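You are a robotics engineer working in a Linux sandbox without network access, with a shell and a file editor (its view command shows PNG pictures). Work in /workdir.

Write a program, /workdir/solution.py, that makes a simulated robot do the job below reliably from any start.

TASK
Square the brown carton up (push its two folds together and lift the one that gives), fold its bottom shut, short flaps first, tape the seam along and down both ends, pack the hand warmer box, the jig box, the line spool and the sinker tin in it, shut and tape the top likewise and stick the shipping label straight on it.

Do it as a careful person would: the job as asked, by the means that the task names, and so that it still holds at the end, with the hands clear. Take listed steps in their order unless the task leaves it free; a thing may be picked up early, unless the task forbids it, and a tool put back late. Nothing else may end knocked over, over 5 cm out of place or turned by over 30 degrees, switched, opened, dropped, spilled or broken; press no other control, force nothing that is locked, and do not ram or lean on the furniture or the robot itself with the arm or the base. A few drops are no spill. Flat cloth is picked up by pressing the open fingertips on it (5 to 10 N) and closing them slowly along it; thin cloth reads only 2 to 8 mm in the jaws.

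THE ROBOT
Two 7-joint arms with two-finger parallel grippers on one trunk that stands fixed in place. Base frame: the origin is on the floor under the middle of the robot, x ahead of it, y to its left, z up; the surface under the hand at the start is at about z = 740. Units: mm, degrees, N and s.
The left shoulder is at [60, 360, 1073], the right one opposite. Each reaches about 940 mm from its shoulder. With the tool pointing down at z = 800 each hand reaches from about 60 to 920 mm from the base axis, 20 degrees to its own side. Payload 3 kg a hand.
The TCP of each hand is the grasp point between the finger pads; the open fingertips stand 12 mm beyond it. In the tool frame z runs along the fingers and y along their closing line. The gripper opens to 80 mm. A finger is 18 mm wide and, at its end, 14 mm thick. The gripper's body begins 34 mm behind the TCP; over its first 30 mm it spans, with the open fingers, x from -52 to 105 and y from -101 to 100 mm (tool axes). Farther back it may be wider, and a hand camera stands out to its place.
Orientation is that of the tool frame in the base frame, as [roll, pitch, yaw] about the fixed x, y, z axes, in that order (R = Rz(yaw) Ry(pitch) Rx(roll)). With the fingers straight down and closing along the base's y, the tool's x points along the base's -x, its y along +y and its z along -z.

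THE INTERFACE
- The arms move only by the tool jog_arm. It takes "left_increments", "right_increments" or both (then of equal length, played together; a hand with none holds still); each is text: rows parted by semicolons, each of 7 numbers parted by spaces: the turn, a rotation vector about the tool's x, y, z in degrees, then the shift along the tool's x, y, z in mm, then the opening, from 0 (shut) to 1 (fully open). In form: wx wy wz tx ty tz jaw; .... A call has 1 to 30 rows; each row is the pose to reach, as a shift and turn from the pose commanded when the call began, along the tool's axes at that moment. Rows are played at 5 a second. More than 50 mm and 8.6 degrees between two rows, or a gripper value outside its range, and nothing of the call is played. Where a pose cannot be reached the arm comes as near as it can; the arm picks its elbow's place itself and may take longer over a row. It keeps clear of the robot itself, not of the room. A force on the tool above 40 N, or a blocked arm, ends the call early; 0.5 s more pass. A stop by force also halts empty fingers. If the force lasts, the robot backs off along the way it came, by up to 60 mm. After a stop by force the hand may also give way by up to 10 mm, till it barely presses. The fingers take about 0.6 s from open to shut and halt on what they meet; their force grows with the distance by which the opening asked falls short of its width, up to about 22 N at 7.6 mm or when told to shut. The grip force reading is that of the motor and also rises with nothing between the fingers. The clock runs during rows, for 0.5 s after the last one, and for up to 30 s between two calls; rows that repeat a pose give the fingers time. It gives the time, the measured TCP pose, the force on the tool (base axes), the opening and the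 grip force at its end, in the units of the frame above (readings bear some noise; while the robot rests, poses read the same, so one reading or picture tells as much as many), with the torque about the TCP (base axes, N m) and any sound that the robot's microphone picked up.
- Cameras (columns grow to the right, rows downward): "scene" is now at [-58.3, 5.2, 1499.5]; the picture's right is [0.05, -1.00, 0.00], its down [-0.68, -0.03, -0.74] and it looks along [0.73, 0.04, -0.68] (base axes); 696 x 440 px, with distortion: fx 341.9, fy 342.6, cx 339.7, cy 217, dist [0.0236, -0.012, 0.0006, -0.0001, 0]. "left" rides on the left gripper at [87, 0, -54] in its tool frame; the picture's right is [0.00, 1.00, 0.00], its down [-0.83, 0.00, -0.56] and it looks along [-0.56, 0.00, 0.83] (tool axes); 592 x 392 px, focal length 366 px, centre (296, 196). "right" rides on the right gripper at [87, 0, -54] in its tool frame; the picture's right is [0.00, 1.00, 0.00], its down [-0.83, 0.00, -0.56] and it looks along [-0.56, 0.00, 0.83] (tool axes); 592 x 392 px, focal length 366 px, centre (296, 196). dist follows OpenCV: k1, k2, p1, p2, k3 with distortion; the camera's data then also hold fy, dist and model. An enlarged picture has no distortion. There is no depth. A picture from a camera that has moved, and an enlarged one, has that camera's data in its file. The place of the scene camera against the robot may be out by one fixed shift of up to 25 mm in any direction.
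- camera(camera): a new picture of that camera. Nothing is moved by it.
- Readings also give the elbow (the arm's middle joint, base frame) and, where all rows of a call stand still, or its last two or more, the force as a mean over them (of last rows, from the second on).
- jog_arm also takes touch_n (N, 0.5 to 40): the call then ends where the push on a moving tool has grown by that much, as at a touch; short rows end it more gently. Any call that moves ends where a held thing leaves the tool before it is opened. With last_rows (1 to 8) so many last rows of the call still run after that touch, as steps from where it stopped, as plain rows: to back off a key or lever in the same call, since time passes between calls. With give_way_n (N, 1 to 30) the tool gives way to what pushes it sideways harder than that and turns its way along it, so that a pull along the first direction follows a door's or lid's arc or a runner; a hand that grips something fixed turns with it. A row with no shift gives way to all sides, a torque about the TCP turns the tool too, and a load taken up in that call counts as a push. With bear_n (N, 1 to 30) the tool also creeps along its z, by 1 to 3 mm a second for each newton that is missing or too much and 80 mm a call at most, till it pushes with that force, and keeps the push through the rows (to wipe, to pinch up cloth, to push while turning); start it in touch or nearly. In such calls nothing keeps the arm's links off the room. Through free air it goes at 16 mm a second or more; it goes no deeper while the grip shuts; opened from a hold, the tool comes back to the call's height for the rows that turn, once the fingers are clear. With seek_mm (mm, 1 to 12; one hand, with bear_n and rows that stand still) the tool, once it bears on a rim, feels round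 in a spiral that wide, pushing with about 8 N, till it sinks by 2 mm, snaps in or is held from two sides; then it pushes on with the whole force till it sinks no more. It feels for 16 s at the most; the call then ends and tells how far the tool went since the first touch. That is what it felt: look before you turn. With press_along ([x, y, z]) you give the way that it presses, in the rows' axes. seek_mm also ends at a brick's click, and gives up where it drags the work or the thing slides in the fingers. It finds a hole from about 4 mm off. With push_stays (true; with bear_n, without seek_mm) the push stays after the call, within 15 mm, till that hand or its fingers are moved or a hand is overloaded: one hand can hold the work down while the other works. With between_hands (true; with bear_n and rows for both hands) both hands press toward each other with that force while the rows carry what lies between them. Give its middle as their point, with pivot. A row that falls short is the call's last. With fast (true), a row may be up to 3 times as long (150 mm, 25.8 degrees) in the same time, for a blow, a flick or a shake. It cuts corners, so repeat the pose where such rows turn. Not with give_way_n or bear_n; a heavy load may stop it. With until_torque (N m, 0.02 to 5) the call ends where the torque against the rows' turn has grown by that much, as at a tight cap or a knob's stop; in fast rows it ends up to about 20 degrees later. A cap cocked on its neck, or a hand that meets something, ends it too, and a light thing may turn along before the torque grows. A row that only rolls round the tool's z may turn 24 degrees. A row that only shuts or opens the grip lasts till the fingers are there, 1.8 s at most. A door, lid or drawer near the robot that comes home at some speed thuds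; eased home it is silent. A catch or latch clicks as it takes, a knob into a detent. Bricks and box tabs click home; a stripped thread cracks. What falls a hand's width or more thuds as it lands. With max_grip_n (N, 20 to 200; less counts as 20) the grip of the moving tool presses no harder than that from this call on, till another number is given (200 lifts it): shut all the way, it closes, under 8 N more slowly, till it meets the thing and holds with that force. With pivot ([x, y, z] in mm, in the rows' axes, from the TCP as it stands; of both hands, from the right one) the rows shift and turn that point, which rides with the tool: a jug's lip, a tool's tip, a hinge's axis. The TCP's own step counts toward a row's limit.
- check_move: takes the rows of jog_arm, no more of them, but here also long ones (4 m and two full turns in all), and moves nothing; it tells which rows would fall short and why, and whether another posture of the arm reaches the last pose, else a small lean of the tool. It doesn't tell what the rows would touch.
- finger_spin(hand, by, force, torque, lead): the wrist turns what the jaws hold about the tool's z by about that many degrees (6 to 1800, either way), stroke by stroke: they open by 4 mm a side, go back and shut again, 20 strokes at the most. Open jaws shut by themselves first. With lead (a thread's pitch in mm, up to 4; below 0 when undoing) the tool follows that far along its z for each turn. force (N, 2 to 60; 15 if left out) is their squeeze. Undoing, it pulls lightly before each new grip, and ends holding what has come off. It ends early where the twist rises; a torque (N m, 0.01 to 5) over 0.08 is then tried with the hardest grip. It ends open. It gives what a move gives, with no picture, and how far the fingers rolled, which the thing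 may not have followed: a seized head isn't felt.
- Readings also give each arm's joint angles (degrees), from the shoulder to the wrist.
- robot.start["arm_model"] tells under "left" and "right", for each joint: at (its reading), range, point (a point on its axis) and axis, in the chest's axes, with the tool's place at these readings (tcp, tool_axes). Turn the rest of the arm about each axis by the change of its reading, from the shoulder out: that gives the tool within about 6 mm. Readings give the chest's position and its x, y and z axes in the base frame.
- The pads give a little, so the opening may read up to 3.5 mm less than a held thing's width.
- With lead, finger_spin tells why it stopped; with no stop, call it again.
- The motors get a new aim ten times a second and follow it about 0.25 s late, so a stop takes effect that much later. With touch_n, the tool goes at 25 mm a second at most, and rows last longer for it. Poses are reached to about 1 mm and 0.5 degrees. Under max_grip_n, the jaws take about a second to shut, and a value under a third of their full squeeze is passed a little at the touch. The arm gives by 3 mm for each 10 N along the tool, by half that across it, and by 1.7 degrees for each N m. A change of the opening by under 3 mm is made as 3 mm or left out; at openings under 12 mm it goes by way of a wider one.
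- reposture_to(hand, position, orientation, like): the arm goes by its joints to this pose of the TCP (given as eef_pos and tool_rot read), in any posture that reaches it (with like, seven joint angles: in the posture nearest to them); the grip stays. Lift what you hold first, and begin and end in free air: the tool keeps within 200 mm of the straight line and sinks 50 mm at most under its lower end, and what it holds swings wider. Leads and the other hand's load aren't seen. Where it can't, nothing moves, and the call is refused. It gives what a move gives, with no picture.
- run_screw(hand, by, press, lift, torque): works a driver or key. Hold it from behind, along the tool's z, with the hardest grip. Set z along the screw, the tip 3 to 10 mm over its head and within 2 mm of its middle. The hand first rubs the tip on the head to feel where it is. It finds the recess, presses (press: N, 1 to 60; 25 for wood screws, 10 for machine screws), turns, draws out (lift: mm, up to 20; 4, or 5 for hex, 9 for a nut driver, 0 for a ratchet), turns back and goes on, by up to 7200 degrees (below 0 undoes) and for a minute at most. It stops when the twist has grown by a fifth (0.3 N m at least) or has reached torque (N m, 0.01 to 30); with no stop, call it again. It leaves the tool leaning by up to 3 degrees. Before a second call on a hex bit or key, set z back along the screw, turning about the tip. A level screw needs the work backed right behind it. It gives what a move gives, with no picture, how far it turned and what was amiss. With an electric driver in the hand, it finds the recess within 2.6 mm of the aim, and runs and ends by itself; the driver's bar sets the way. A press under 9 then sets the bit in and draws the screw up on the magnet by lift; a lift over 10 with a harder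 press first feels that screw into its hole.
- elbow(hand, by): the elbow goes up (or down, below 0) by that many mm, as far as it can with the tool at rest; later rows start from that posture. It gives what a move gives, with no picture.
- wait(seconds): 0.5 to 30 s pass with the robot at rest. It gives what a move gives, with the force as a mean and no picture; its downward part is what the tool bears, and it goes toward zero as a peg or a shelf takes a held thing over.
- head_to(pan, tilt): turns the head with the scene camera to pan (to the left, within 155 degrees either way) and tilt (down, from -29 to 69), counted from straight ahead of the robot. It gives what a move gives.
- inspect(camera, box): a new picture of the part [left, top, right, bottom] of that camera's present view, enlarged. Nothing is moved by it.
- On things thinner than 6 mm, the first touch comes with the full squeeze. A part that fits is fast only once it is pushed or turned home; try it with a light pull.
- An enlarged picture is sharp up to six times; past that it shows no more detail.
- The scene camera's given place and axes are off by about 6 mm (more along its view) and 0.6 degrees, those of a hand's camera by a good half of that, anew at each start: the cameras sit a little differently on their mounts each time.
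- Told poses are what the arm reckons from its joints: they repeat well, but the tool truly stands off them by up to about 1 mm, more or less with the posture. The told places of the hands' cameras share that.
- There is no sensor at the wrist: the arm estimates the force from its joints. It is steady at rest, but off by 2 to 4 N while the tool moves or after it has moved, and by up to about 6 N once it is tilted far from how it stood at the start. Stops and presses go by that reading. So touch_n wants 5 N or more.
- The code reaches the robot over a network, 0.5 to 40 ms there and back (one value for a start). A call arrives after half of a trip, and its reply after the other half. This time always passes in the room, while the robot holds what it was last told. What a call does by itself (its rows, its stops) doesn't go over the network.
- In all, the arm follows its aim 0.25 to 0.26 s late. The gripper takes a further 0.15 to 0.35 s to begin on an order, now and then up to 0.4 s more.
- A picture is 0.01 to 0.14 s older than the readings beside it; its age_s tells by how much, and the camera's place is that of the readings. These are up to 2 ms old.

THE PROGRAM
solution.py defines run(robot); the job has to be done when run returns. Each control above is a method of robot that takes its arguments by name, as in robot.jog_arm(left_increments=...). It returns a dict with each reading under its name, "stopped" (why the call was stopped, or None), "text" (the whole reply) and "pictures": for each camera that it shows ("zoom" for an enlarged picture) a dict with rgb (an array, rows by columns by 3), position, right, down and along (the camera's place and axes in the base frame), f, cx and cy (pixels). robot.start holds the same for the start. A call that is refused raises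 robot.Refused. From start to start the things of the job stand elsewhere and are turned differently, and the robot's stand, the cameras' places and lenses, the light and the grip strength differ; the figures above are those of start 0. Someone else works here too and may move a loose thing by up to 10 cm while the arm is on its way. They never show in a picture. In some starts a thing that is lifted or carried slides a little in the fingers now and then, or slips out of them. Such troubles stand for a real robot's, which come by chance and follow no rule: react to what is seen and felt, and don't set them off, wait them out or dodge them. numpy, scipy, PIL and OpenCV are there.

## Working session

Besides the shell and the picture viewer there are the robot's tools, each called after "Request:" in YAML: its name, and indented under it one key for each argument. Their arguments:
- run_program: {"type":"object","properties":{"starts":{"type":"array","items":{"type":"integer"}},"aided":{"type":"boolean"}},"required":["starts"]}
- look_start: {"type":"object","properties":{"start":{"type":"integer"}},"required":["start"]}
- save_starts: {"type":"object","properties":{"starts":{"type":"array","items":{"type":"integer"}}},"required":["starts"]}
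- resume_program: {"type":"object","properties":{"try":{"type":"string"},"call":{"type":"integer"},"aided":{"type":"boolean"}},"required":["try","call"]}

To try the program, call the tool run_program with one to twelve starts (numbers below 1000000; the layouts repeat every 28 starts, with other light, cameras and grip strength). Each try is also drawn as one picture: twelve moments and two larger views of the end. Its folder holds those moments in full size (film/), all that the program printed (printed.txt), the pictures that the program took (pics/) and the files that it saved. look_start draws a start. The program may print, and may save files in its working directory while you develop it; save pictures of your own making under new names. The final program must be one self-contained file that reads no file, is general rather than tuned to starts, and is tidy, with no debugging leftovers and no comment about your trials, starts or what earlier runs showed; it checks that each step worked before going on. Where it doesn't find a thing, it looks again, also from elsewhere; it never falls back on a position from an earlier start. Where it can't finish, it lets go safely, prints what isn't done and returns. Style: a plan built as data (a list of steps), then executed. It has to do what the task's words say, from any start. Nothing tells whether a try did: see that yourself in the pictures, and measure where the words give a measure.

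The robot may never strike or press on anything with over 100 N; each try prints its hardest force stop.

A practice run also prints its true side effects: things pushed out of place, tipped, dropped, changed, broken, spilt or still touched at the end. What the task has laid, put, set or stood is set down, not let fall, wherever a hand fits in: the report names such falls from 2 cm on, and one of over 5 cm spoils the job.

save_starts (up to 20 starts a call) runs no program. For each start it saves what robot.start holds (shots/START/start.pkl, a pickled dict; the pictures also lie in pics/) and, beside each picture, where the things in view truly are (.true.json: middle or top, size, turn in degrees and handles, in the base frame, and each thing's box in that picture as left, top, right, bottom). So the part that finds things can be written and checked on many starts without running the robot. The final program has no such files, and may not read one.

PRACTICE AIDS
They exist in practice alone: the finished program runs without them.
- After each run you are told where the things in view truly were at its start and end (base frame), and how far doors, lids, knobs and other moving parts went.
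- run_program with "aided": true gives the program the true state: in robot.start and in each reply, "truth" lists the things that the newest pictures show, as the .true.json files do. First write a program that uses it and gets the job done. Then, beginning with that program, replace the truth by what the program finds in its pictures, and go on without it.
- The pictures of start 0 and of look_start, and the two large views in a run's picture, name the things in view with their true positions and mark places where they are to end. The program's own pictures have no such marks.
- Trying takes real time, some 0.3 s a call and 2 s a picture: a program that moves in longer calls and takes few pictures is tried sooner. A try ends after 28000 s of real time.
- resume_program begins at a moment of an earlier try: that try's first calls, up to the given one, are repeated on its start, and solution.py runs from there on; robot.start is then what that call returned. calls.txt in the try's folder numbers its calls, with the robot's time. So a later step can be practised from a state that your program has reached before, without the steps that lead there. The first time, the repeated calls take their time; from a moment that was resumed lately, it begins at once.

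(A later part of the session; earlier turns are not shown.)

```bash
cd /workdir; cat src/a_core.py
```

```text
"""Square up, tape, pack, shut and label a carton with a two-armed robot.

Units are mm, degrees and N, in the robot's base frame. The job is the list PLAN at the end.
"""
import contextlib
import copy
import itertools
import math
from typing import NamedTuple

import cv2
import numpy as np
from scipy.optimize import least_squares, minimize
from scipy.spatial.transform import Rotation

# ---------------------------------------------------------------- geometry

X, Y, Z = np.eye(3)
HANDS = ("left", "right")
TABLE = 740.0


class Trouble(Exception):
    """A step did not go as it should."""


class NoWay(Trouble):
    """An arm can't get to where it is wanted."""


class NoRoom(Trouble):
    """The things that are to stay where they are leave too little room."""


def vec(*values):
    return np.array(values, float)


def unit(v):
    return np.asarray(v, float) / np.linalg.norm(v)


def sind(angle):
    return math.sin(math.radians(angle))


def cosd(angle):
    return math.cos(math.radians(angle))


def wrap(angle, period=360.0):
    return (angle + period / 2) % period - period / 2


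def heading(angle):
    return vec(cosd(angle), sind(angle), 0)


def bearing(v):
    return math.degrees(math.atan2(v[1], v[0]))


def rot(axis, angle):
    return Rotation.from_rotvec(unit(axis) * math.radians(angle)).as_matrix()


def rots(axis, radians):
    return Rotation.from_rotvec(np.outer(radians, axis)).as_matrix()


def angle_between(first, second):
    return math.degrees(Rotation.from_matrix(first.T @ second).magnitude())


def frame(z, x=None, y=None):
    """Axes with the given z and with x (or y) as near as can be to the given one."""
    z = unit(z)
    x = unit(np.cross(y, z) if x is None else x - z * (x @ z))
    return np.column_stack([x, np.cross(z, x), z])


DOWN = frame(-Z, y=Y)


class Pose(NamedTuple):
    """A tool pose; a jaw of None keeps the opening."""
    p: np.ndarray
    R: np.ndarray
    jaw: float = None

    def moved(self, shift):
        return self._replace(p=self.p + shift)

    def raised(self, height):
        return self.moved(Z * height)

    def backed(self, distance):
        return self.moved(-self.R[:, 2] * distance)

    def opened(self, jaw):
        return self._replace(jaw=jaw)


class Box(NamedTuple):
    centre: np.ndarray
    R: np.ndarray
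    half: np.ndarray

    def distance(self, points):
        beyond = np.abs((points - self.centre) @ self.R) - self.half
        return np.linalg.norm(np.maximum(beyond, 0), axis=-1)

    def corners(self):
        signs = np.array(list(itertools.product((-1, 1), repeat=3)))
        return self.centre + (signs * self.half) @ self.R.T


def box_round(points, R):
    low, high = (points @ R).min(0), (points @ R).max(0)
    return Box(R @ (low + high) / 2, R, (high - low) / 2)


def standing_box(xy, yaw, length, width, height):
    return Box(vec(xy[0], xy[1], TABLE + height / 2), rot(Z, yaw), vec(length, width, height) / 2)


CAMERA = Pose(vec(87, 0, -54), frame(vec(-0.562, 0, 0.827), x=Y))


def look_pose(target, yaw, distance=400.0, slant=15.0):
    """The hand's pose from which its camera looks at a point."""
    axes = frame(heading(yaw) * sind(slant) - Z * cosd(slant), x=heading(yaw + 90))
    R = axes @ CAMERA.R.T
    return Pose(target - axes[:, 2] * distance - R @ CAMERA.p, R)


def between(start, end, step, turn):
    """Poses from start (left out) to end, at most step and turn apart."""
    spin = Rotation.from_matrix(start.R.T @ end.R).as_rotvec()
    count = max(1, math.ceil(np.linalg.norm(end.p - start.p) / step),
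                math.ceil(math.degrees(np.linalg.norm(spin)) / turn))
    jaw = start.jaw if end.jaw is None else end.jaw
    return [Pose(start.p + (end.p - start.p) * k,
                 start.R @ Rotation.from_rotvec(spin * k).as_matrix(), jaw)
            for k in np.arange(1, count + 1) / count]


# ---------------------------------------------------------------- the arms as a model

LIMITS = np.array([[-164, 164], [-99, 99], [-164, 164], [6, 174],
                   [-164, 164], [-33, 179], [-209, 119]], float)


def rod(start, end, radius):
    """A row of balls (x, y, z, radius)."""
    count = int(math.dist(start, end) / radius) + 2
    return np.column_stack([np.linspace(start, end, count), np.full(count, radius)])


LINK_BALLS = [
    rod((0, 0, 120), (0, 0, 316), 65),
    np.vstack([rod((0, -50, 0), (0, 50, 0), 62), rod((-82.5, 0, 60), (-82.5, 0, 270), 56)]),
    np.vstack([rod((0, 0, -110), (0, 0, 0), 62), rod((0, -40, 0), (0, 40, 0), 52)]),
    np.vstack([rod((0, 0, 0), (-88, 0, 0), 52), rod((-88, 0, -35), (-88, 0, 55), 48)])]
LINK_COUNT = sum(map(len, LINK_BALLS))


def hand_balls(jaw):
    side = 40 * jaw + 7
    return np.vstack([
        rod((0, -80, -55), (0, 80, -55), 23), rod((0, -75, -85), (0, 75, -85), 26),
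        rod((30, 0, -70), (88, 0, -64), 19), rod((-36, 0, -58), (-36, 0, -70), 18),
        rod((0, side, -30), (0, side, 3), 10), rod((0, -side, -30), (0, -side, 3), 10)])


def placed(balls, p, R):
    return np.column_stack([p + balls[:, :3] @ R.T, balls[:, 3]])


class Arm:
    """Kinematics of one arm; joint angles come in rows of seven."""

    def __init__(self, hand):
        self.side = 1 if hand == "right" else -1
        self.signs = vec(self.side, 1, self.side, 1, self.side, 1, self.side)
        self.shoulder = vec(60, -360 * self.side, 1073)

    def chain(self, joints):
        """Frames of the upper arm, the forearm, the two wrist links and the tool."""
        q = np.radians(np.atleast_2d(joints)) * self.signs
        shoulder = np.tile(self.shoulder, (len(q), 1))
        upper = rots(Z, q[:, 0]) @ rots(Y, q[:, 1]) @ rots(Z, q[:, 2])
        elbow = shoulder + upper @ vec(82.5, 0, 316)
        fore = upper @ rots(Y, q[:, 3])
        wrist = elbow + fore @ vec(-82.5, 0, 384)
        rolled = fore @ rots(Z, q[:, 4])
        bent = rolled @ rots(Y, q[:, 5])
        return [(shoulder, upper), (elbow, fore), (wrist, rolled), (wrist, bent),
                (wrist + bent @ vec(-88, 0, 207), bent @ rots(Z, q[:, 6]))]

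    def tool(self, joints):
        p, R = self.chain(joints)[-1]
        return Pose(p[0], R[0])

    def balls(self, joints, tool_balls):
        """Centres (postures x balls x 3) and radii of balls that cover the arm."""
        parts = LINK_BALLS + [tool_balls]
        centres = [p[:, None] + part[:, :3] @ R.transpose(0, 2, 1)
                   for (p, R), part in zip(self.chain(joints), parts)]
        return np.concatenate(centres, 1), np.concatenate([part[:, 3] for part in parts])

    def ease(self, joints):
        """Degrees left to a joint limit, a stretched or folded arm, a straight wrist or a low elbow."""
        q = np.atleast_2d(joints)
        (shoulder, _), (elbow, _), (wrist, _) = self.chain(q)[:3]
        reach = np.linalg.norm(wrist - shoulder, axis=1)
        along = (wrist - shoulder) / reach[:, None]
        out, up = elbow - shoulder, Z - along * along[:, 2:]
        swivel = np.degrees(np.arctan2((np.cross(up, out) * along).sum(1), (up * out).sum(1)))
        swivel *= self.side
        return np.min([np.minimum(q - LIMITS[:, 0], LIMITS[:, 1] - q).min(1),
                       (718 - reach) * 0.5, (717.5 - reach) * 5, q[:, 3] - 30, (167 - q[:, 3]) * 3,
                       q[:, 5] * 1.3 + 2, (95 - swivel) * 0.6, (swivel + 65) * 0.6], axis=0)

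    def postures(self, pose, step=3):
        """All the joint angles that reach a pose, in steps of the last joint."""
        q7 = np.radians(np.arange(*LIMITS[6], step)) * self.side
        bent = pose.R @ rots(Z, -q7)
        reach = pose.p - bent @ vec(-88, 0, 207) - self.shoulder
        a, b = math.hypot(82.5, 316), math.hypot(82.5, 384)
        with np.errstate(invalid="ignore"):
            q4 = np.arccos(((reach ** 2).sum(1) - a * a - b * b) / (2 * a * b))
            q4 += math.atan2(82.5, 316) + math.atan2(82.5, 384)
            across = 82.5 * np.cos(q4) - 316 * np.sin(q4) - 82.5
            ahead = 82.5 * np.sin(q4) + 316 * np.cos(q4) + 384
            seen = np.einsum("nji,nj->ni", bent, reach)
            q5 = np.arcsin(-seen[:, 1] / across)
        keep = np.tile(np.flatnonzero(np.isfinite(q5)), 2)
        if not len(keep):
            return np.zeros((0, 7))
        q5 = np.where(np.arange(len(keep)) < len(keep) / 2, q5[keep], np.pi - q5[keep])
        q4, q7, seen = q4[keep], q7[keep], seen[keep]
        q6 = np.arctan2(across[keep] * np.cos(q5), ahead[keep]) - np.arctan2(seen[:, 0], seen[:, 2])
        upper = bent[keep] @ rots(Y, -q6) @ rots(Z, -q5) @ rots(Y, -q4)
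        q1 = np.arctan2(upper[:, 1, 2], upper[:, 0, 2])
        q2 = np.arccos(np.clip(upper[:, 2, 2], -1, 1))
        q3 = np.arctan2(upper[:, 2, 1], -upper[:, 2, 0])
        back = np.abs(q1) > np.pi / 2
        q = np.degrees([q1 + np.pi * back, np.where(back, -q2, q2), q3 + np.pi * back, q4, q5, q6])
        q = np.column_stack([wrap(q.T), np.degrees(q7)]) * self.signs
        return q[self.ease(q) > 0]

    def follow(self, joints, poses):
        """Tracks (postures x poses x 7) of least joint motion through poses, and their misses."""
        q = np.array(np.atleast_2d(joints), float)
        tracks, miss = [q], np.zeros(len(q))
        for start, end in zip(poses, poses[1:]):
            for pose in between(start, end, 20, 5) + [end]:
                (shoulder, upper), (elbow, fore), (wrist, rolled), (_, bent), (p, R) = self.chain(q)
                turn = np.radians(q[:, 0]) * self.side
                axes = np.stack([np.tile(Z, (len(q), 1)),
                                 np.column_stack([-np.sin(turn), np.cos(turn), 0 * turn]),
                                 upper[:, :, 2], fore[:, :, 1], fore[:, :, 2], rolled[:, :, 1],
                                 bent[:, :, 2]], 1) * self.signs[:, None]
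                levers = p[:, None] - np.stack([shoulder] * 3 + [elbow, wrist, wrist, p], 1)
                jac = np.concatenate([np.cross(axes, levers) / 300, axes], 2)
                spin = Rotation.from_matrix(pose.R @ R.transpose(0, 2, 1)).as_rotvec()
                error = np.concatenate([(pose.p - p) / 300, spin], 1)
                normal = jac.transpose(0, 2, 1) @ jac + 1e-3 * np.eye(6)
                q = q + np.degrees(jac @ np.linalg.solve(normal, error[..., None]))[..., 0]
            miss = np.maximum(miss, np.abs(error).max(1) * 300)
            tracks.append(q)
        return np.stack(tracks, 1), miss


ARMS = {hand: Arm(hand) for hand in HANDS}
ROOM = [Box(vec(-90, 0, 1000), np.eye(3), vec(130, 150, 620)),
        Box(vec(1400, 0, 1200), np.eye(3), vec(270, 2000, 800)),
        Box(vec(900, 1030, 500), np.eye(3), vec(500, 500, 450)),
        Box(vec(900, -1500, 500), np.eye(3), vec(500, 500, 450))]

# The carton's flaps are folded out of the way as the hands go, so the links may come nearer to it.
CARTON, FOLDED_AWAY = "carton", 25.0
# The robot keeps its arms this far apart; what a hand holds may come nearer by the allowance.
ARMS_APART, LOAD_ALLOWANCE = 35.0, 22.0


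def other(hand):
    return HANDS[hand == "left"]


def clearances(centres, radii, boxes):
    """Gaps (... x obstacles) from sets of balls to the table and to each box."""
    gaps = [centres[..., 2] - TABLE] + [box.distance(centres) for box in boxes]
    return np.stack([(gap - radii).min(-1) for gap in gaps], -1)


def gap_to(balls, boxes):
    return min(((box.distance(balls[:, :3]) - balls[:, 3]).min() for box in boxes), default=math.inf)


def ball_gap(first, first_radii, second, second_radii):
    squares = ((first ** 2).sum(-1)[..., None] + (second ** 2).sum(-1)[..., None, :]
               - 2 * first @ np.swapaxes(second, -1, -2))
    return (np.sqrt(np.maximum(squares, 0)) - first_radii[:, None] - second_radii).min((-1, -2))


def joint_line(start, end, step=3.0):
    return np.linspace(start, end, int(np.abs(end - start).max() / step) + 2)


def search_path(start, goal, free, rng):
    """A list of postures joined by free lines in joint space, or None."""
    trees = [([start], [None]), ([goal], [None])]

    def grow(tree, target, reach):
        nodes, parents = tree
        near = int(np.linalg.norm(np.array(nodes) - target, axis=1).argmin())
        way = target - nodes[near]
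        node = nodes[near] + way * min(1, reach / max(np.abs(way).max(), 1e-9))
        if not free(nodes[near], node):
            return False
        nodes.append(node)
        parents.append(near)
        return True

    def branch(tree):
        index, way = len(tree[0]) - 1, []
        while index is not None:
            way.append(tree[0][index])
            index = tree[1][index]
        return way

    for attempt in range(1500):
        grown, joined = trees[attempt % 2], trees[1 - attempt % 2]
        target = start + (goal - start) * rng.random() + rng.normal(0, 15 + attempt / 25, 7)
        target = np.clip(target, LIMITS[:, 0] + 8, LIMITS[:, 1] - 8)
        if grow(grown, target, 40) and grow(joined, grown[0][-1], 400):
            way = branch(trees[0])[::-1] + branch(trees[1])[1:]
            break
    else:
        return None
    short = [start]
    while len(way) > 1:
        way = way[next(k for k in range(len(way) - 1, 0, -1) if k == 1 or free(way[0], way[k])):]
        short.append(way[0])
    return short


# ---------------------------------------------------------------- moving the robot

class Mover:
    """Plays poses on the robot, and plans postures and free paths among known obstacles."""

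    def __init__(self, robot):
        self.robot = robot
        self.last = robot.start
        self.heard = []
        self.obstacles = {}
        self.load = dict.fromkeys(HANDS)
        self.aim = {hand: self.measured(hand).opened(min(1.0, self.gap(hand) / 80)) for hand in HANDS}
        self.rng, self.variety = np.random.default_rng(0), 0.0

    def whim(self, count):
        """Chance additions to the worths of some options, so that what keeps failing is tried in other ways."""
        return self.rng.normal(0, self.variety, count)

    def measured(self, hand):
        R = Rotation.from_euler("xyz", self.last[hand + "_tool_rot"], degrees=True).as_matrix()
        return Pose(vec(*self.last[hand + "_eef_pos"]), R)

    def joints(self, hand):
        return vec(*self.last[hand + "_joint angles"])

    def force(self, hand):
        return vec(*self.last[hand + "_contact_force"])

    def gap(self, hand):
        return self.last[hand + "_finger_gap"]

    def note(self, reply):
        self.last = reply
        self.heard += [line for line in reply["text"].split("\n") if line.startswith("heard")]

    def has_heard(self, sound):
        return any(sound in line for line in self.heard)

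    def settle(self, hands):
        for hand in hands:
            self.aim[hand] = self.measured(hand).opened(self.aim[hand].jaw)

    def wait(self, seconds):
        self.note(self.robot.wait(seconds=seconds))

    def move(self, step=45, turn=8, touch=None, **ways):
        """Moves hands through their poses, in step with each other; True if a touch ended it."""
        rows = {hand: [] for hand in ways}
        reached = {hand: self.aim[hand] for hand in ways}
        for poses in zip(*ways.values()):
            legs = {hand: between(reached[hand], pose, step, turn) for hand, pose in zip(ways, poses)}
            count = max(map(len, legs.values()))
            for hand, leg in legs.items():
                rows[hand] += leg + leg[-1:] * (count - len(leg))
                reached[hand] = leg[-1]
        for first in range(0, len(rows[next(iter(ways))]), 30):
            if self.play({hand: way[first:first + 30] for hand, way in rows.items()}, touch):
                return True
        return False

    def play(self, rows, touch):
        request = {} if touch is None else {"touch_n": touch}
        for hand, way in rows.items():
            p, R, _ = self.aim[hand]
            numbers = [[*Rotation.from_matrix(R.T @ row.R).as_rotvec(degrees=True),
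                        *R.T @ (row.p - p), row.jaw] for row in way]
            request[hand + "_increments"] = "; ".join(
                " ".join("%.3f" % number for number in row) for row in numbers)
        self.note(self.robot.jog_arm(**request))
        for hand, way in rows.items():
            self.aim[hand] = way[-1]
        stopped = self.last["stopped"]
        if stopped and "as much as was asked" in stopped:
            self.settle(rows)
            return True
        if stopped:
            self.settle(HANDS if "limit" in stopped else rows)
            raise Trouble(stopped.split("(the")[0])
        for hand in rows:
            slack = 8 + 0.6 * np.linalg.norm(self.force(hand))
            measured = self.measured(hand)
            if (np.linalg.norm(measured.p - self.aim[hand].p) > slack
                    or angle_between(measured.R, self.aim[hand].R) > 6):
                self.settle([hand])
                raise Trouble("the %s hand fell short of its pose" % hand)
        return False

    def shift(self, hand, by, **options):
        return self.move(**{hand: [self.aim[hand].moved(by)]}, **options)

    def grip(self, **jaws):
        """Sets openings and gives the fingers their time."""
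        if any(self.aim[hand].jaw != jaw for hand, jaw in jaws.items()):
            self.move(**{hand: [self.aim[hand].opened(jaw)] * 4 for hand, jaw in jaws.items()})

    def boxes(self, ignore=()):
        return ROOM + [box for name, boxes in self.obstacles.items() if name not in ignore
                       for box in boxes]

    def tool_balls(self, hand, allowance=0.0):
        balls, load = hand_balls(self.aim[hand].jaw), self.load[hand]
        return balls if load is None else np.vstack([balls, load - (0, 0, 0, allowance)])

    def body(self, hand, joints=None, allowance=0.0):
        joints = self.joints(hand) if joints is None else joints
        return ARMS[hand].balls(joints, self.tool_balls(hand, allowance))

    def tracks(self, hand, poses, keep=8):
        """The best few joint tracks through poses, as (worth, margin, track)."""
        arm = ARMS[hand]
        starts = arm.postures(poses[0])
        if not len(starts):
            return []
        tracks, miss = arm.follow(starts, poses)
        flat = tracks.reshape(-1, 7)
        centres, radii = arm.balls(flat, hand_balls(0))
        links = centres[:, :LINK_COUNT], radii[:LINK_COUNT]
        room = np.minimum(clearances(*links, self.boxes(ignore=(CARTON,))).min(-1),
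                          clearances(*links, self.boxes()).min(-1) + FOLDED_AWAY)
        margin = np.minimum(arm.ease(flat), room - 5).reshape(len(starts), -1).min(1)
        margin -= np.maximum(miss - 3, 0) * 5
        worth = (np.minimum(margin, 22) + 0.15 * margin + self.whim(len(starts))
                 - 0.025 * np.abs(starts - self.joints(hand)).max(1))
        return [(worth[k], margin[k], tracks[k]) for k in np.argsort(-worth)[:keep]]

    def choose(self, **ways):
        """Margin and first postures for hands that are to pass through their poses together."""
        options = {hand: self.tracks(hand, poses, 14) for hand, poses in ways.items()}
        bodies = {hand: [self.body(hand, track, LOAD_ALLOWANCE) for _, _, track in found]
                  for hand, found in options.items()}
        best = (-math.inf, -math.inf, None)
        for picks in itertools.product(*(range(len(found)) for found in options.values())):
            chosen = {hand: options[hand][k] for hand, k in zip(ways, picks)}
            worth = sum(option[0] for option in chosen.values())
            margin = min(option[1] for option in chosen.values())
            if len(ways) == 2:
                (first, first_radii), (second, second_radii) = (
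                    bodies[hand][k] for hand, k in zip(ways, picks))
                links = slice(LINK_COUNT)
                apart = min(ball_gap(first[:, links], first_radii[links], second, second_radii).min(),
                            ball_gap(first, first_radii, second[:, links], second_radii[links]).min())
                apart -= ARMS_APART
                worth, margin = worth + min(apart, 25), min(margin, apart)
            if worth > best[0]:
                best = (worth, margin, {hand: option[2][0] for hand, option in chosen.items()})
        return best[1:]

    def path(self, hand, goal, refused):
        """A short free path to a posture that keeps away from the refused ones, or None."""
        start, boxes = self.joints(hand), self.boxes()
        others, other_radii = self.body(other(hand))

        def gaps(joints):
            centres, radii = self.body(hand, joints)
            apart = ball_gap(centres, radii, others[0], other_radii) - 30
            ahead = centres[:, LINK_COUNT:, 0].min(1) - 150
            return np.column_stack([clearances(centres, radii, boxes), apart, ahead])

        ends = np.array([start, goal])
        room = gaps(ends)
        need = np.minimum(room, 45) - 3

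        def free(first, second):
            line = joint_line(first, second)
            if any(np.abs(line - posture).max(1).min() < min(20, np.abs(ends - posture).max(1).min() - 1)
                   for posture in refused):
                return False
            away = np.stack([np.abs(line - end).max(1) for end in ends])
            allowed = np.minimum(need[:, None] + 0.7 * np.maximum(away - 6, 0)[..., None], 42)
            return bool((gaps(line) >= allowed.min(0)).all())

        def length(way):
            joints = np.vstack([joint_line(a, b) for a, b in zip(way, way[1:])])
            tool = ARMS[hand].chain(joints)[-1][0]
            return 10 * len(joints) + np.linalg.norm(np.diff(tool, axis=0), axis=1).sum()

        if room[1, -2] < -12:
            return None
        if free(start, goal):
            return [start, goal]
        ways = [search_path(start, goal, free, self.rng) for _ in range(4)]
        return min((way for way in ways if way), key=length, default=None)

    def travel(self, hand, goal):
        """Takes an arm to a posture through free air; False if there is no way."""
        refused = []
        for step in (50, 50, 25, 70, 35):
            way = self.path(hand, goal, refused)
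            if way is None:
                return False
            try:
                for first, second in zip(way, way[1:]):
                    for joints in joint_line(first, second, step)[1:]:
                        self.reposture(hand, joints)
                return True
            except self.robot.Refused:
                refused.append(joints)
        return False

    def reposture(self, hand, joints):
        pose = ARMS[hand].tool(joints)
        self.note(self.robot.reposture_to(
            hand=hand, position=pose.p.tolist(), like=joints.tolist(),
            orientation=Rotation.from_matrix(pose.R).as_euler("xyz", degrees=True).tolist()))
        self.aim[hand] = pose.opened(self.aim[hand].jaw)
        if self.last["stopped"]:
            self.settle([hand])
            raise Trouble(self.last["stopped"].split("(the")[0])

    def park(self, *hands):
        """Takes arms out to their own sides, clear of the head's view, their cameras on the work."""
        for hand in hands + hands[:-1]:
            pose = look_pose(vec(620, -40, 820), 70 * ARMS[hand].side, 680, 54)
            if np.linalg.norm(self.aim[hand].p - pose.p) > 5:
                self.travel(hand, self.choose(**{hand: [pose]})[1][hand])

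    def begin(self, **ways):
        """Brings hands to their first poses, in postures from which the others can be reached."""
        margin, postures = self.choose(**ways)
        if margin < -8:
            raise NoWay("the poses are out of reach")
        self.grip(**{hand: poses[0].jaw for hand, poses in ways.items() if poses[0].jaw is not None})
        for hand, goal in postures.items():
            if not self.travel(hand, goal):
                self.park(other(hand))
                if not self.travel(hand, goal):
                    raise NoWay("there is no free way for the %s hand" % hand)
        for hand, poses in ways.items():
            if np.linalg.norm(self.aim[hand].p - poses[0].p) > 1:
                if not self.travel(hand, postures[hand]):
                    raise NoWay("there is no free way for the %s hand" % hand)

    def perform(self, script, ready=False):
        """Plays a script: a list of dicts, each the arguments of a move, or a wait."""
        if not ready:
            self.begin(**outline(script))
            script = script[1:]
        for line in script:
            if "wait" in line:
                self.wait(line["wait"])
            elif self.move(**line):
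                raise Trouble("a hand ran into something")


def outline(script):
    """A few poses of each hand that stand for a script; its first line holds the first poses."""
    ways = {hand: list(poses) for hand, poses in script[0].items()}
    for line in script[1:]:
        count = max(len(line.get(hand, ())) for hand in HANDS)
        for k in sorted({round(k) for k in np.linspace(0, count - 1, 2 + count // 4)} if count else ()):
            for hand, way in ways.items():
                way.append(line[hand][k] if hand in line else way[-1])
    return ways


def sweep(script):
    """The balls that the hands pass through in a script."""
    return np.vstack([placed(hand_balls(pose.jaw), pose.p, pose.R)
                      for line in script for hand in HANDS for pose in line.get(hand, ())])


def footprint(box):
    """Low balls that cover the ground under a box."""
    spans = [np.linspace(-half, half, int(half / 12) + 2) for half in box.half[:2] - 10]
    points = box.centre + np.array(list(itertools.product(*spans, [0]))) @ box.R.T
    return np.column_stack([points[:, :2], np.tile((TABLE + 15, 14), (len(points), 1))])
```

```bash
cd /workdir; cat src/b_things.py
```

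```text
# ---------------------------------------------------------------- the things and their sizes

HALF_LENGTH, HALF_WIDTH = 103.5, 78.5
LONG_CREASE, SHORT_CREASE, FLAP = 51.0, 47.0, 76.0
LYING, INVERTED, UPRIGHT = TABLE + 78.5, TABLE + 126.0, TABLE + 52.0
LABEL_HEIGHT, LABEL_LENGTH, LABEL_WIDTH = TABLE + 75.0, 114.0, 76.0
LABEL_FREE, LABEL_OFFSET = 98.0, 30.0


class Spot(NamedTuple):
    """Where a thing is: its middle and its turn about the vertical."""
    p: np.ndarray
    yaw: float

    @property
    def along(self):
        return heading(self.yaw)

    @property
    def across(self):
        return heading(self.yaw - 90)

    def at(self, along=0.0, across=0.0, up=0.0):
        return self.p + self.along * along + self.across * across + Z * up

    def level(self, z):
        return self._replace(p=vec(self.p[0], self.p[1], z))

    def toward(self, end, share):
        return Spot(self.p + (end.p - self.p) * share, self.yaw + (end.yaw - self.yaw) * share)


class Item(NamedTuple):
    length: float
    width: float
    height: float
    round: bool
    colour: str
    row: int


# The items are packed in two rows, each of a box and a round thing.
ITEMS = {"hand warmer box": Item(80, 52, 34, False, "orange", 0),
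         "jig box": Item(85, 50, 26, False, "green", 1),
         "line spool": Item(54, 54, 24, True, "yellow", 0),
         "sinker tin": Item(49, 49, 28, True, "red", 1)}
GRIP_DEPTH = 12.0

# The tape gun's frame: x from the handle to the roller, z along the roller's axis.
ROLLER, ROLLER_RADIUS, GUN_WIDTH = vec(141.5, -50.5, 0), 12.0, 22.0
HANDLE, ROLL, ROLL_WIDTH = vec(-48, -18, -2.5), vec(37, 7.5, 0), 50.0
GUN_GRASPS = [Pose(HANDLE + Z * 10.5, frame(vec(sind(lean), 0, -cosd(lean)), y=Y * side))
              for lean, side in ((32, -1), (5, -1), (5, 1), (-12, 1))]
GUN_GRASP = GUN_GRASPS[0]
GUN_BALLS = np.vstack([rod((-140, -18, 0), (-20, -18, 0), 19), rod((100, -28, 0), ROLLER, 22),
                       [(37 + 28 * cosd(a), 7.5 + 28 * sind(a), 0, 30) for a in range(0, 360, 45)]])


def gun_boxes(gun):
    parts = [(-87, -18, 0, 134, 24, 46), (120, -35, 0, 68, 56, 58)]
    parts += [(37, 7.5, turn, 102, 44, 58) for turn in (0, 45, 90, 135)]
    return [standing_box(gun.at(x, -y), gun.yaw + turn, *size) for x, y, turn, *size in parts]


def feeder_boxes(feeder):
    return [standing_box(feeder.p, feeder.yaw, 118, 120, 75)]


def label_boxes(label):
    return [standing_box(label.p, label.yaw, LABEL_LENGTH, LABEL_WIDTH, 76)]


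def item_boxes(item, spot):
    if item.round:
        return [standing_box(spot.p, yaw, item.length * 0.92, item.width * 0.4, item.height)
                for yaw in (0, 45, 90, 135)]
    return [standing_box(spot.p, spot.yaw, item.length, item.width, item.height)]


def flat_box(flat):
    return standing_box(flat.at(-75), flat.yaw, 354, 254, 12)


def lying_box(carton):
    return standing_box(carton.p, carton.yaw, 207, 254, 157)


def carton_box(carton, flaps=FLAP, spread=0.0):
    height = carton.p[2] + LONG_CREASE + flaps - TABLE
    return standing_box(carton.p, carton.yaw, 207 + 2 * spread, 157 + 2 * spread, height)


# ---------------------------------------------------------------- scripts of poses

def together(pairs, **options):
    left, right = zip(*pairs)
    return dict(left=list(left), right=list(right), **options)


def fold_block(flat, offset, lean, back=0.0, up=0.0):
    """The left fingertips on the table against the flat carton's left fold."""
    R = frame(-Z * cosd(lean) - flat.along * sind(lean), x=flat.along)
    tip = flat.at(102 + back, offset, 4 + up + 18 * (sind(lean) - sind(12)))
    return Pose(tip - R @ vec(-9, 0, 12), R, 0.75)


def fold_lift(flat, offset, angle, back=0.0, up=0.0):
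    """The right hand's outer pad on the right fold, as that swings up about its crease."""
    R = frame(-Z * cosd(10) + flat.along * sind(10), y=flat.along)
    lower = np.interp(angle, [15, 30, 55, 75, 90], [0, 4, 7, 12, 14])
    tip = flat.at(-100 - 150 * cosd(angle) - back, offset, 9.2 + 150 * sind(angle) - lower + up)
    return Pose(tip - R @ vec(0, -40, 12), R, 1.0)


def approach_folds(flat, offset, first):
    def both(up):
        return fold_block(flat, offset, 12, 8, up), fold_lift(flat, offset, first, 10, up)
    return [together([both(110)]), together([both(15)]), together([both(0)], step=6),
            dict(left=[fold_block(flat, offset, 12)], step=4)]


def raise_fold(flat, pushed, offset, first):
    """Swings the walls past square and holds them, so that they stay square when let go."""
    def both(angle):
        lean = np.interp(angle, [30, 70], [12, 25])
        return (fold_block(flat, offset, lean, max(0, angle - 78) * 1.3, max(0, angle - 95) * 3),
                lift(angle))

    def lift(angle, **options):
        return fold_lift(pushed, offset, angle, **options)
    return [together([both(a) for a in np.linspace(first, first + 12, 9)]),
            together([both(a) for a in np.linspace(first + 12, 105, 17)[1:]]),
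            dict(left=[fold_block(flat, offset, 25, 130, 200)]),
            dict(right=[lift(a) for a in np.linspace(105, 138, 6)]), dict(wait=25),
            dict(right=[lift(a) for a in np.linspace(138, 80, 10)] + [lift(80, back=10, up=70)])]


def squaring_script(flat, offset, first):
    flat = flat.level(TABLE)
    return approach_folds(flat, offset, first) + raise_fold(flat, flat, offset, first)


def squaring_room(flat, offset, first):
    """Balls for the room that the hands and the carton take while it is squared up."""
    wall = [rod(*(flat.at(100 + reach, across, reach) for across in (-120, 120)), 10) for reach in range(0, 106, 15)]
    return np.vstack([sweep(squaring_script(flat, offset, first)), footprint(flat_box(flat)), *wall])


def drag_script(start, end):
    """Presses on the flat carton and draws it over the table."""
    def on(flat, up):
        return Pose(flat.level(TABLE).at(-75, 0, 20 + up), rot(Z, flat.yaw - 90) @ DOWN, 1.0)
    return [dict(right=[on(start, 100)]), dict(right=[on(start, 16)], step=25), dict(right=[on(start, -3)], step=3),
            dict(right=[on(end, -3)], step=10), dict(right=[on(end, 20)], step=10), dict(right=[on(end, 100)])]


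def flap_pinch(carton, pitch, up, jaw=0.0):
    """The right hand on the long flap that is uppermost at a pitch of 0, and the far one at 90."""
    out = -carton.across * cosd(pitch) + Z * sind(pitch)
    side = carton.across * sind(pitch) + Z * cosd(pitch)
    R = frame(-out * cosd(23) - carton.along * sind(23), x=-carton.along)
    crease = carton.p + side * 76.75 + out * LONG_CREASE + Z * up
    sag = rot(carton.along, pitch / 30)
    return Pose(crease + sag @ out * 60, sag @ R, jaw)


def set_down_script(end):
    return [dict(right=[flap_pinch(end, 90, 12)], step=10), dict(right=[flap_pinch(end, 90, -1)], step=3),
            dict(right=[flap_pinch(end, 90, -1, 0.4)] * 4), dict(right=[flap_pinch(end, 90, 70, 0.4)])]


def stand_script(start, end):
    """Pinches the upper long flap of the lying carton and stands it with that end up."""
    near = flap_pinch(start, 0, 0, 0.5)
    swing = [flap_pinch(start.toward(end, s), 90 * s, 40 + 30 * math.sin(math.pi * s)) for s in np.linspace(0, 1, 16)]
    return [dict(right=[near.moved(Z * 20 - start.across * 55)]),
            dict(right=[near.moved(-start.across * 40), near], step=15), dict(right=[near.opened(0.0)] * 4),
            dict(right=swing[:1], step=8), dict(right=swing), *set_down_script(end)]


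def carry_script(start, end):
    """Takes the open tube along by a flap; squeezed by its ends, it would go out of square."""
    return [dict(right=[flap_pinch(start, 90, 70, 0.5)]), dict(right=[flap_pinch(start, 90, 0, 0.5)], step=15),
            dict(right=[flap_pinch(start, 90, 0)] * 4), dict(right=[flap_pinch(start, 90, 15)], step=5),
            *set_down_script(end)]


def tumble_script(start, end):
    """Takes the inverted carton between the fingertips of both hands and lays it on its side."""
    def both(share, half, up=0.0):
        carton = start.toward(end, share)._replace(yaw=start.toward(end, min(1, 2 * share)).yaw)
        roll = rot(carton.along, 90 * share)
        middle = carton.p + roll @ (Z * 15 - carton.across * 35) + Z * up
        lean = roll @ (carton.across * sind(65) - Z * cosd(65))
        poses = []
        for push, tilt in ((-carton.along, 2), (carton.along, 11)):
            R = frame(push * cosd(tilt) + lean * sind(tilt), x=-lean)
            poses.append(Pose(middle - push * half - R @ vec(9, 0, 12), R, 0.4))
        return poses
    swing = [both(s, 98, 15 + 50 * math.sin(math.pi * s)) for s in np.linspace(0, 1, 16)]
    return [together([both(0, 145, 40)]), together([both(0, 130)]), together([both(0, 110)], step=8),
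            together([both(0, 98)], step=3), together([both(0, 98, 15)], step=8), together(swing),
            together([both(1, 98)], step=4), together([both(1, 115)], step=5),
            together([both(1, 145, 30), both(1, 150, 130)])]


def on_flap(crease, inward, angle, radius, R, gap):
    """Open jaws with the inner finger on the outside of a flap; angles count inward."""
    edge = inward * sind(angle) + Z * cosd(angle)
    normal = Z * sind(angle) - inward * cosd(angle)
    inner = R[:, 1] * np.sign(R[:, 1] @ inward)
    reach = np.interp(angle, [-40, -10], [16, 0])
    lowest = min((R @ vec(x, 0, 12 - reach) + inner * y) @ normal for x in (-9, 9) for y in (40, 54))
    tip = R[:, 2] * (12 - reach) + inner * (40 + 14 * np.clip(0.5 - 2.5 * (inner @ normal), 0, 1))
    radius = np.interp(angle, [-25, 0], [FLAP, radius])
    sideways = np.cross(edge, normal)
    return Pose(crease + edge * (radius - tip @ edge) + normal * (3.5 + gap - lowest)
                - sideways * (tip @ sideways), R, 1.0)


def short_flaps_script(carton, first=0.0):
    """Folds the short flaps well past flat and holds them, so that they spring back to flat."""
    def both(angle, gap=0.0, up=0.0):
        lean = np.interp(angle, [-40, 0, 60, 100, 145], [12, 20, 25, 22, 6])
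        return [on_flap(carton.at(100 * side, 0, SHORT_CREASE + up), -carton.along * side, angle,
                        np.interp(angle, [0, 90], [44, 42]),
                        frame(-carton.along * side * sind(lean) - Z * cosd(lean), y=carton.along), gap)
                for side in (1, -1)]
    return [together([both(first, 20, 70)]),
            together([both(first, 15)] + [both(a) for a in np.arange(first - 6, 151, 6)]),
            dict(wait=20),
            together([both(a) for a in np.linspace(150, 75, 8)] + [both(75, 20, 80)])]


def leaning_apart(carton, side, lean, tilt=10.0):
    """Tool axes over a long flap; the two hands lean away from each other along the seam."""
    down = -carton.across * side * sind(tilt) - Z * cosd(tilt)
    return frame(down * cosd(lean) - carton.along * side * sind(lean), x=carton.along * side)


def long_flaps_script(carton, first=0.0):
    """Folds the long flaps, the far one with the left hand."""
    def both(angle, gap=0.0, up=0.0):
        return [on_flap(carton.at(2 * side, 75 * side, LONG_CREASE + up), -carton.across * side, angle,
                        np.interp(angle, [0, 90], [56, 50]),
                        leaning_apart(carton, side, 30, np.interp(angle, [-52, -10], [-2, 10])), gap)
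                for side in (1, -1)]
    return [together([both(first, 20, 70)]),
            together([both(first, 15)] + [both(a) for a in np.linspace(first - 6, 94, 26)]),
            dict(wait=25),
            together([both(a) for a in np.linspace(94, 45, 6)] + [both(45, 20, 70)])]


def spread_script(carton, long, most):
    """Bends a pair of flaps outward from inside, so that a hand can reach down between them."""
    def both(angle, gap=0.0, up=0.0):
        poses = []
        for side in (1, -1):
            if long:
                out, R = carton.across * side, leaning_apart(carton, side, 37)
                apart = np.interp(angle, [0, 15, 30], [4, 1, -2])
                crease = carton.at(apart * side, 75 * side, LONG_CREASE + up)
            else:
                out, crease = carton.along * side, carton.at(100 * side, 0, SHORT_CREASE + up)
                R = frame(-Z * cosd(12) - out * sind(12), x=out)
            edge, normal = out * sind(angle) + Z * cosd(angle), Z * sind(angle) - out * cosd(angle)
            corner = min((R @ vec(x, y, 0) for x in (-9, 9) for y in (-14, 14)), key=lambda point: point @ normal)
            radius = np.interp(angle, [0, 20], [57, 52])
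            tip = crease + edge * (radius - corner @ edge) + normal * (gap - corner @ normal)
            poses.append(Pose(tip - R[:, 2] * 12, R, 0.0))
        return poses
    return [together([both(0, 19, 70)]), together([both(0, 19)], step=20, touch=15),
            together([both(a) for a in np.linspace(-5, most, 16)]), dict(wait=12),
            together([both(a) for a in np.linspace(most, 20, 6)] + [both(20, 0, 90)])]


def top_press(carton, along, across, R, jaw, up=0.0):
    """The lowest corner of the fingertips at a place on the shut carton."""
    lowest = min((R @ vec(x, y, 0))[2] for x in (-9, 9) for y in (-14, 14))
    return Pose(carton.at(along, across, 53 + up - lowest) - R[:, 2] * 12, R, jaw)


def seam_hold(carton, up):
    """Open jaws across the seam, a finger on each long flap."""
    R = frame(-Z * cosd(16) - carton.along * sind(16), x=carton.along)
    return top_press(carton, 62, 0, R, 0.6, up)


def side_hold(carton, up):
    """Shut fingers on the far long flap, beside the roller's track."""
    down = (-Z * cosd(30) - carton.along * sind(30)) * cosd(34) - carton.across * sind(34)
    return top_press(carton, 65, 57, frame(down, x=carton.across), 0.0, up)


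def gun_pose(carton, along, up, lean, push=(0.0, 0.0)):
    """The hand's pose for a place of the roller's axis over the seam, pressed on by push."""
    R = frame(np.cross(Z, carton.along), x=carton.along * sind(lean) - Z * cosd(lean))
    lever = R @ (ROLLER - GUN_GRASP.p)
    force = carton.along * push[0] + Z * push[1]
    give = force * 0.22 + np.cross(np.cross(lever, force), lever) * 2.97e-5
    return Pose(carton.at(along, 0, 53 + up) - lever + give, R @ GUN_GRASP.R, 0.0)


END, TAIL = HALF_LENGTH + ROLLER_RADIUS, -47.0
FIRST_LEAN, SEAM_LEAN, LAST_LEAN = -5.0, 25.0, -68.0


def tape_start_script(carton):
    def gun(*place):
        return gun_pose(carton, *place)
    return [dict(left=[seam_hold(carton, 90)], right=[gun(-END - 45, TAIL + 20, FIRST_LEAN)]),
            dict(left=[seam_hold(carton, 10)], step=15), dict(left=[seam_hold(carton, -9)], step=4),
            dict(right=[gun(-END - 18, TAIL, FIRST_LEAN)], step=20),
            dict(right=[gun(-END, TAIL, FIRST_LEAN, (6, 0))], step=4)]


def tape_press_script(carton, push):
    """Presses the tape's end on harder."""
    return [dict(right=[gun_pose(carton, -END, TAIL + up, FIRST_LEAN, (push, 0)) for up in (0, 0, 2, 2, 0)])]


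def tape_run_script(carton):
    """Rolls up one end, along the seam and down the other end.

    The gun leans against the face that it rolls on, so that the wrist's give keeps the push even;
    it stays upright till it has climbed the first corner, where a leaning gun would dig in.
    After a line with feel, the roller shows where the face with that normal truly is."""
    def gun(*place):
        return gun_pose(carton, *place)

    def corner(side, leans, pushes, lead):
        """Round the long flaps' ends, and round the end wall's rim, which lies a little lower."""
        poses = []
        for angle in (0, 10, 20, 30, 45, 59, 61, 75, 90)[::side]:
            out = vec(side * sind(angle), cosd(angle))
            edge = vec(side * 100, 0) if angle < 60 else vec(side * HALF_LENGTH, -6)
            lean, push = (np.interp(angle, (0, 45, 90), values) for values in (leans, pushes))
            poses.append(gun(*(edge + ROLLER_RADIUS * out), lean, vec(lead * cosd(angle), 0) - push * out))
        return poses

    def seam(start, end):
        return [gun(s, ROLLER_RADIUS, np.interp(s, [-80, -48], [FIRST_LEAN, SEAM_LEAN]),
                    (np.interp(s, [-96, -48], [4.5, 0]), np.interp(s, [-80, -48], [-11, -9])))
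                for s in np.linspace(start, end, round((end - start) / (4 if start < -50 else 8)) + 1)[1:]]
    return [dict(right=[gun(-END, z, FIRST_LEAN, (np.interp(z, [-16, -8], [11, 6]), 0))
                        for z in np.linspace(TAIL, -10, 8)]),
            dict(right=corner(-1, [FIRST_LEAN] * 3, (10, 8, 6), 4.5) + seam(-100, -94), climb=True, feel=Z),
            dict(right=seam(-94, -87), climb=True, feel=Z), dict(right=seam(-87, -80), climb=True, feel=Z),
            dict(right=seam(-80, -48), feel=Z), dict(right=seam(-48, -36)),
            dict(left=[seam_hold(carton, 25)], step=10), dict(left=[side_hold(carton, 25)]),
            dict(left=[side_hold(carton, 8)], step=8), dict(left=[side_hold(carton, -10)], step=3),
            dict(right=seam(-36, 20), feel=Z), dict(right=seam(20, 92), feel=Z),
            dict(right=corner(1, (SEAM_LEAN, 3, -50), (9, 13, 18), 0) + [gun(END, -12, LAST_LEAN, (-19, 0))],
                 turn=4, feel=carton.along),
            dict(right=[gun(END, -14, LAST_LEAN, (-10, 0))], feel=carton.along),
            dict(right=[gun(END, z, LAST_LEAN, (-9, 0)) for z in np.linspace(-16, TAIL + 3, 7)])]


def cut_script(carton):
    """Tips the gun, a little in each line, so that its blade cuts the tape."""
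    return [dict(right=[gun_pose(carton, END - max(lean + 38, 0) / 2, TAIL, lean, (-4, 0))], turn=2)
            for lean in (-52, -48, -45, -42, -39, -36, -32, -28)]


def tape_end_script(carton):
    return [dict(right=[gun_pose(carton, END + 35, TAIL, -45)], step=5),
            dict(left=[side_hold(carton, 30).moved(carton.across * 10),
                       side_hold(carton, 110).moved(carton.across * 25)])]


def taping_script(carton):
    return tape_start_script(carton) + tape_run_script(carton) + cut_script(carton)[:5:2] + tape_end_script(carton)


def gun_load(grasp):
    return placed(GUN_BALLS, -grasp.R.T @ grasp.p, grasp.R.T)


def overturned(grasp):
    """The same hold from the other side of the gun."""
    return Pose(HANDLE + rot(X, 180) @ (grasp.p - HANDLE), rot(X, 180) @ grasp.R)


def is_overturned(grasp):
    return grasp.R[2, 2] > 0


OVERTURNED_GRASPS = [overturned(GUN_GRASPS[k].moved(vec(-10, 0, -6))) for k in (1, 0, 2)]


def gun_grasp_pose(gun, grasp, roll):
    R = rot(Z, gun.yaw) @ rot(X, 180 * is_overturned(grasp))
    return Pose(gun.p + R @ grasp.p, R @ rot(X, roll) @ grasp.R, 0.6)


def turning_scripts(handle, side):
    """The left hand takes the hanging gun by its butt, turns it half round, and the right takes it back."""
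    R, grasp = frame(handle.along, x=-Z), OVERTURNED_GRASPS[0]
    right = Pose(handle.p + R @ (grasp.p - HANDLE), R @ grasp.R, 0.6)
    left = Pose(handle.at(up=90), frame(-Z, x=handle.along * side), 0.0)
    turned = [left._replace(R=rot(Z, angle) @ left.R) for angle in range(30, 181, 30)]
    return ([dict(left=[left.raised(80).opened(0.6)], right=[right.opened(0.0)]),
             dict(left=[left.opened(0.6)], step=10, touch=9), dict(left=[left] * 4)],
            [dict(right=[right.backed(100)], step=15), dict(left=turned), dict(right=[right], step=12),
             dict(right=[right.opened(0.0)] * 4)],
            [dict(left=[turned[-1].raised(80).opened(0.6)], step=15)])


def slide_script(start, end, leans, squeeze=3.0):
    """Takes the standing carton by its ends, turns it and slides it; a heavy one follows only lengthwise."""
    def both(carton, half, up=0.0):
        poses = []
        for side, lean in zip((1, -1), leans):
            R = frame(-carton.along * side * sind(lean) - Z * cosd(lean), x=-Z)
            poses.append(Pose(carton.at(half * side, 0, 20 + up) - R @ vec(-9, 0, 12), R, 0.75))
        return poses
    held = HALF_LENGTH - squeeze
    return [together([both(start, 135, 90)]), together([both(start, 128)]), together([both(start, 112)], step=8),
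            together([both(start, held)], step=3),
            together([both(start._replace(yaw=end.yaw), held), both(end, held)], step=8, turn=3),
            together([both(end, 120)], step=6), together([both(end, 130, 20), both(end, 135, 100)])]


def topple_script(hand, middle, thickness, way, side):
    """Takes a thing that stands on its edge by its top, leans it over that way and lets go."""
    def leaning(angle, up):
        turn = rot(np.cross(Z, way), angle)
        return Pose(foot + turn @ (start.p - foot) + Z * up, turn @ start.R, 0.0)
    aside, foot = np.cross(Z, way) * side, vec(*middle[:2], TABLE) + way * thickness / 2
    start = Pose(middle + Z * (middle[2] - TABLE - 8), frame(-Z * cosd(15) - aside * sind(15), x=aside), 1.0)
    end = leaning(42, 3)
    balls = placed(hand_balls(1.0), end.p, end.R)
    end = end.raised(max(0, TABLE + 8 - (balls[:, 2] - balls[:, 3]).min()))
    return [{hand: [start.raised(90)]}, {hand: [start], "touch": 12}, {hand: [start.opened(0.0)] * 4},
            {hand: [leaning(0, 10), leaning(21, 14), end.raised(8), end], "step": 6, "turn": 4},
            {hand: [end.opened(1.0)] * 4}, {hand: [end.opened(1.0).backed(50)], "step": 8},
            {hand: [end.opened(1.0).backed(60).raised(90)]}]


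def draw_script(hand, top, shift, yaw, lean):
    """Presses on a thing's top with the shut fingers and draws it over the table."""
    R = rot(Z, yaw) @ rot(Y, lean) @ DOWN
    start = Pose(top - R @ vec(-9 * np.sign(R[2, 0]), 0, 12), R, 0.0)
    end = start.moved(shift)
    return [{hand: [start.backed(120).raised(30)]}, {hand: [start.backed(60).raised(8), start.raised(8)], "touch": 12},
            {hand: [start.raised(-2.5)], "step": 3}, {hand: [end.raised(-2.5)], "step": 6},
            {hand: [end.raised(12)], "step": 6}, {hand: [end.backed(120).raised(30)]}]


def item_grasp(item, spot, turn, roll):
    """The hand over an item, closing across it, with the fingertips a little below its top."""
    R = rot(Z, spot.yaw + turn) @ rot(X, roll) @ DOWN
    return Pose(spot.at(up=item.height / 2 - GRIP_DEPTH) - R[:, 2] * 12, R, min(1.0, (item.width + 24) / 80))


def item_load(item):
    reach, z = (item.length - item.width) / 2, item.height / 2 - GRIP_DEPTH + 12
    return rod((-reach, 0, z), (reach, 0, z), item.width / 2 + 6)


def packing_pose(carton, item):
    """The hand, turned along the carton's diagonal and leaning, as it lets go of an item."""
    along, left, yaw, pitch, roll, fall = (7, 39, -62, 21, 17, 22) if item.round else (49, -15, 115, 24, -19, 25)
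    place = carton._replace(yaw=carton.yaw + 180 * item.row)
    R = rot(Z, place.yaw + yaw) @ rot(X, roll) @ rot(Y, pitch) @ DOWN
    middle = place.at(along, -left, item.height / 2 + fall - 45)
    return Pose(middle - R[:, 2] * (item.height / 2 - GRIP_DEPTH + 12), R, 0.0)


def packing_script(carton, item):
    pose = packing_pose(carton, item)
    return [dict(left=[pose.raised(150)]), dict(left=[pose.raised(40)], step=20), dict(left=[pose], step=3, touch=7)]


def label_pose(tip, ahead, tilt, side, jaw):
    """The hand with one finger over and one under the label's end; side tells where its camera is."""
    R = frame(ahead * cosd(tilt) - Z * sind(tilt), x=np.cross(Z, ahead) * side)
    return Pose(tip - R[:, 2] * 12, R, jaw)


def peel_script(label, hand, side):
    """Pinches the end of the label that stands out of the feeder and peels it off upward."""
    near = label_pose(label.at(15 - LABEL_LENGTH / 2, 0, 4), label.along, 44, side, 0.52)
    pinch = zip((0, 0, 1, 5, 10, 14, 18, 22, 25, 26, 26), (0.35,) * 4 + (0.3, 0.2, 0.1, 0, 0, 0, 0))
    shut = near.opened(0.0)
    return [{hand: [near.backed(60).raised(50)]}, {hand: [near.backed(20), near], "touch": 12},
            {hand: [near.raised(up).opened(jaw) for up, jaw in pinch]},
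            {hand: [shut.moved(label.along * 10 + Z * 60)], "step": 5},
            {hand: [shut.moved(label.along * -20 + Z * 200)], "step": 10}]


def held_label(along, aside, turn, droop=0.0):
    """The label's middle and axes in the hand's frame; its z goes toward the free end."""
    R = rot(X, droop) @ rot(Y, turn)
    return Pose(vec(aside, 0, 12) + R[:, 2] * (LABEL_FREE - LABEL_LENGTH / 2 + along), R)


def label_laid(carton, side, hold, slope):
    """The hand with the label's free end on the carton and the label at a slope."""
    end = carton.at(-LABEL_LENGTH / 2, LABEL_OFFSET, 53)
    tip = end + (carton.along * cosd(slope) + Z * sind(slope)) * LABEL_FREE
    p, R, _ = label_pose(tip, -carton.along, 38, side, 0.0)
    held = held_label(*hold)
    return Pose(p + R @ (held_label(0, 0, 0).p - held.R.T @ held.p), R @ held.R.T, 0.0)


def dab(carton, along, up, jaw):
    R = frame(carton.along * sind(20) - Z * cosd(20), x=-carton.along)
    return top_press(carton, along, LABEL_OFFSET, R, jaw, up)


def facing(carton, hand):
    """The carton, with its long axis toward the side of a hand."""
    return carton._replace(yaw=carton.yaw + 180 * (hand == "right"))


def lay_script(carton, hand, side, hold=(0, 0, 0)):
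    """Sets the label's free end down, lowers the rest, and holds it there while the fingers let go."""
    carton, helper = facing(carton, hand), other(hand)
    high, low = (label_laid(carton, side, hold, slope) for slope in (47, 20))
    return [{hand: [high.raised(60)], helper: [dab(carton, -110, 110, 0.45)]},
            {hand: [high.raised(6)], "step": 10}, {hand: [high.raised(-2)], "step": 2},
            {hand: [label_laid(carton, side, hold, slope) for slope in np.linspace(44, 20, 9)]},
            {helper: [dab(carton, -42, 25, 0.45)], "step": 25}, {helper: [dab(carton, -42, -3, 0.45)], "step": 4},
            {hand: [low.opened(0.3)] * 4}, {hand: [low.opened(0.3).moved(carton.along * 40)], "step": 4},
            {hand: [low.opened(0.3).moved(carton.along * 140 + Z * 120)]}]


def dab_script(carton, hand):
    """The other hand presses the label on, place by place; wiping would drag the carton along."""
    carton = facing(carton, hand)
    ways = [[dab(carton, -42, 14, 0.45)]]
    for jaw, places in ((0.45, (-25, -8, 9, 26, 42, 52)), (0.0, (52, 35, 18, 0, -18, -35, -52)), (0.45, (-52,))):
        ways.append([dab(carton, places[0], 14, jaw)] * 4)
        ways.append([dab(carton, along, up, jaw) for along in places for up in (14, 4, -3, -3, -3, 14)])
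    return [{other(hand): way} for way in ways + [[dab(carton, -60, 120, 0.45)]]]
```

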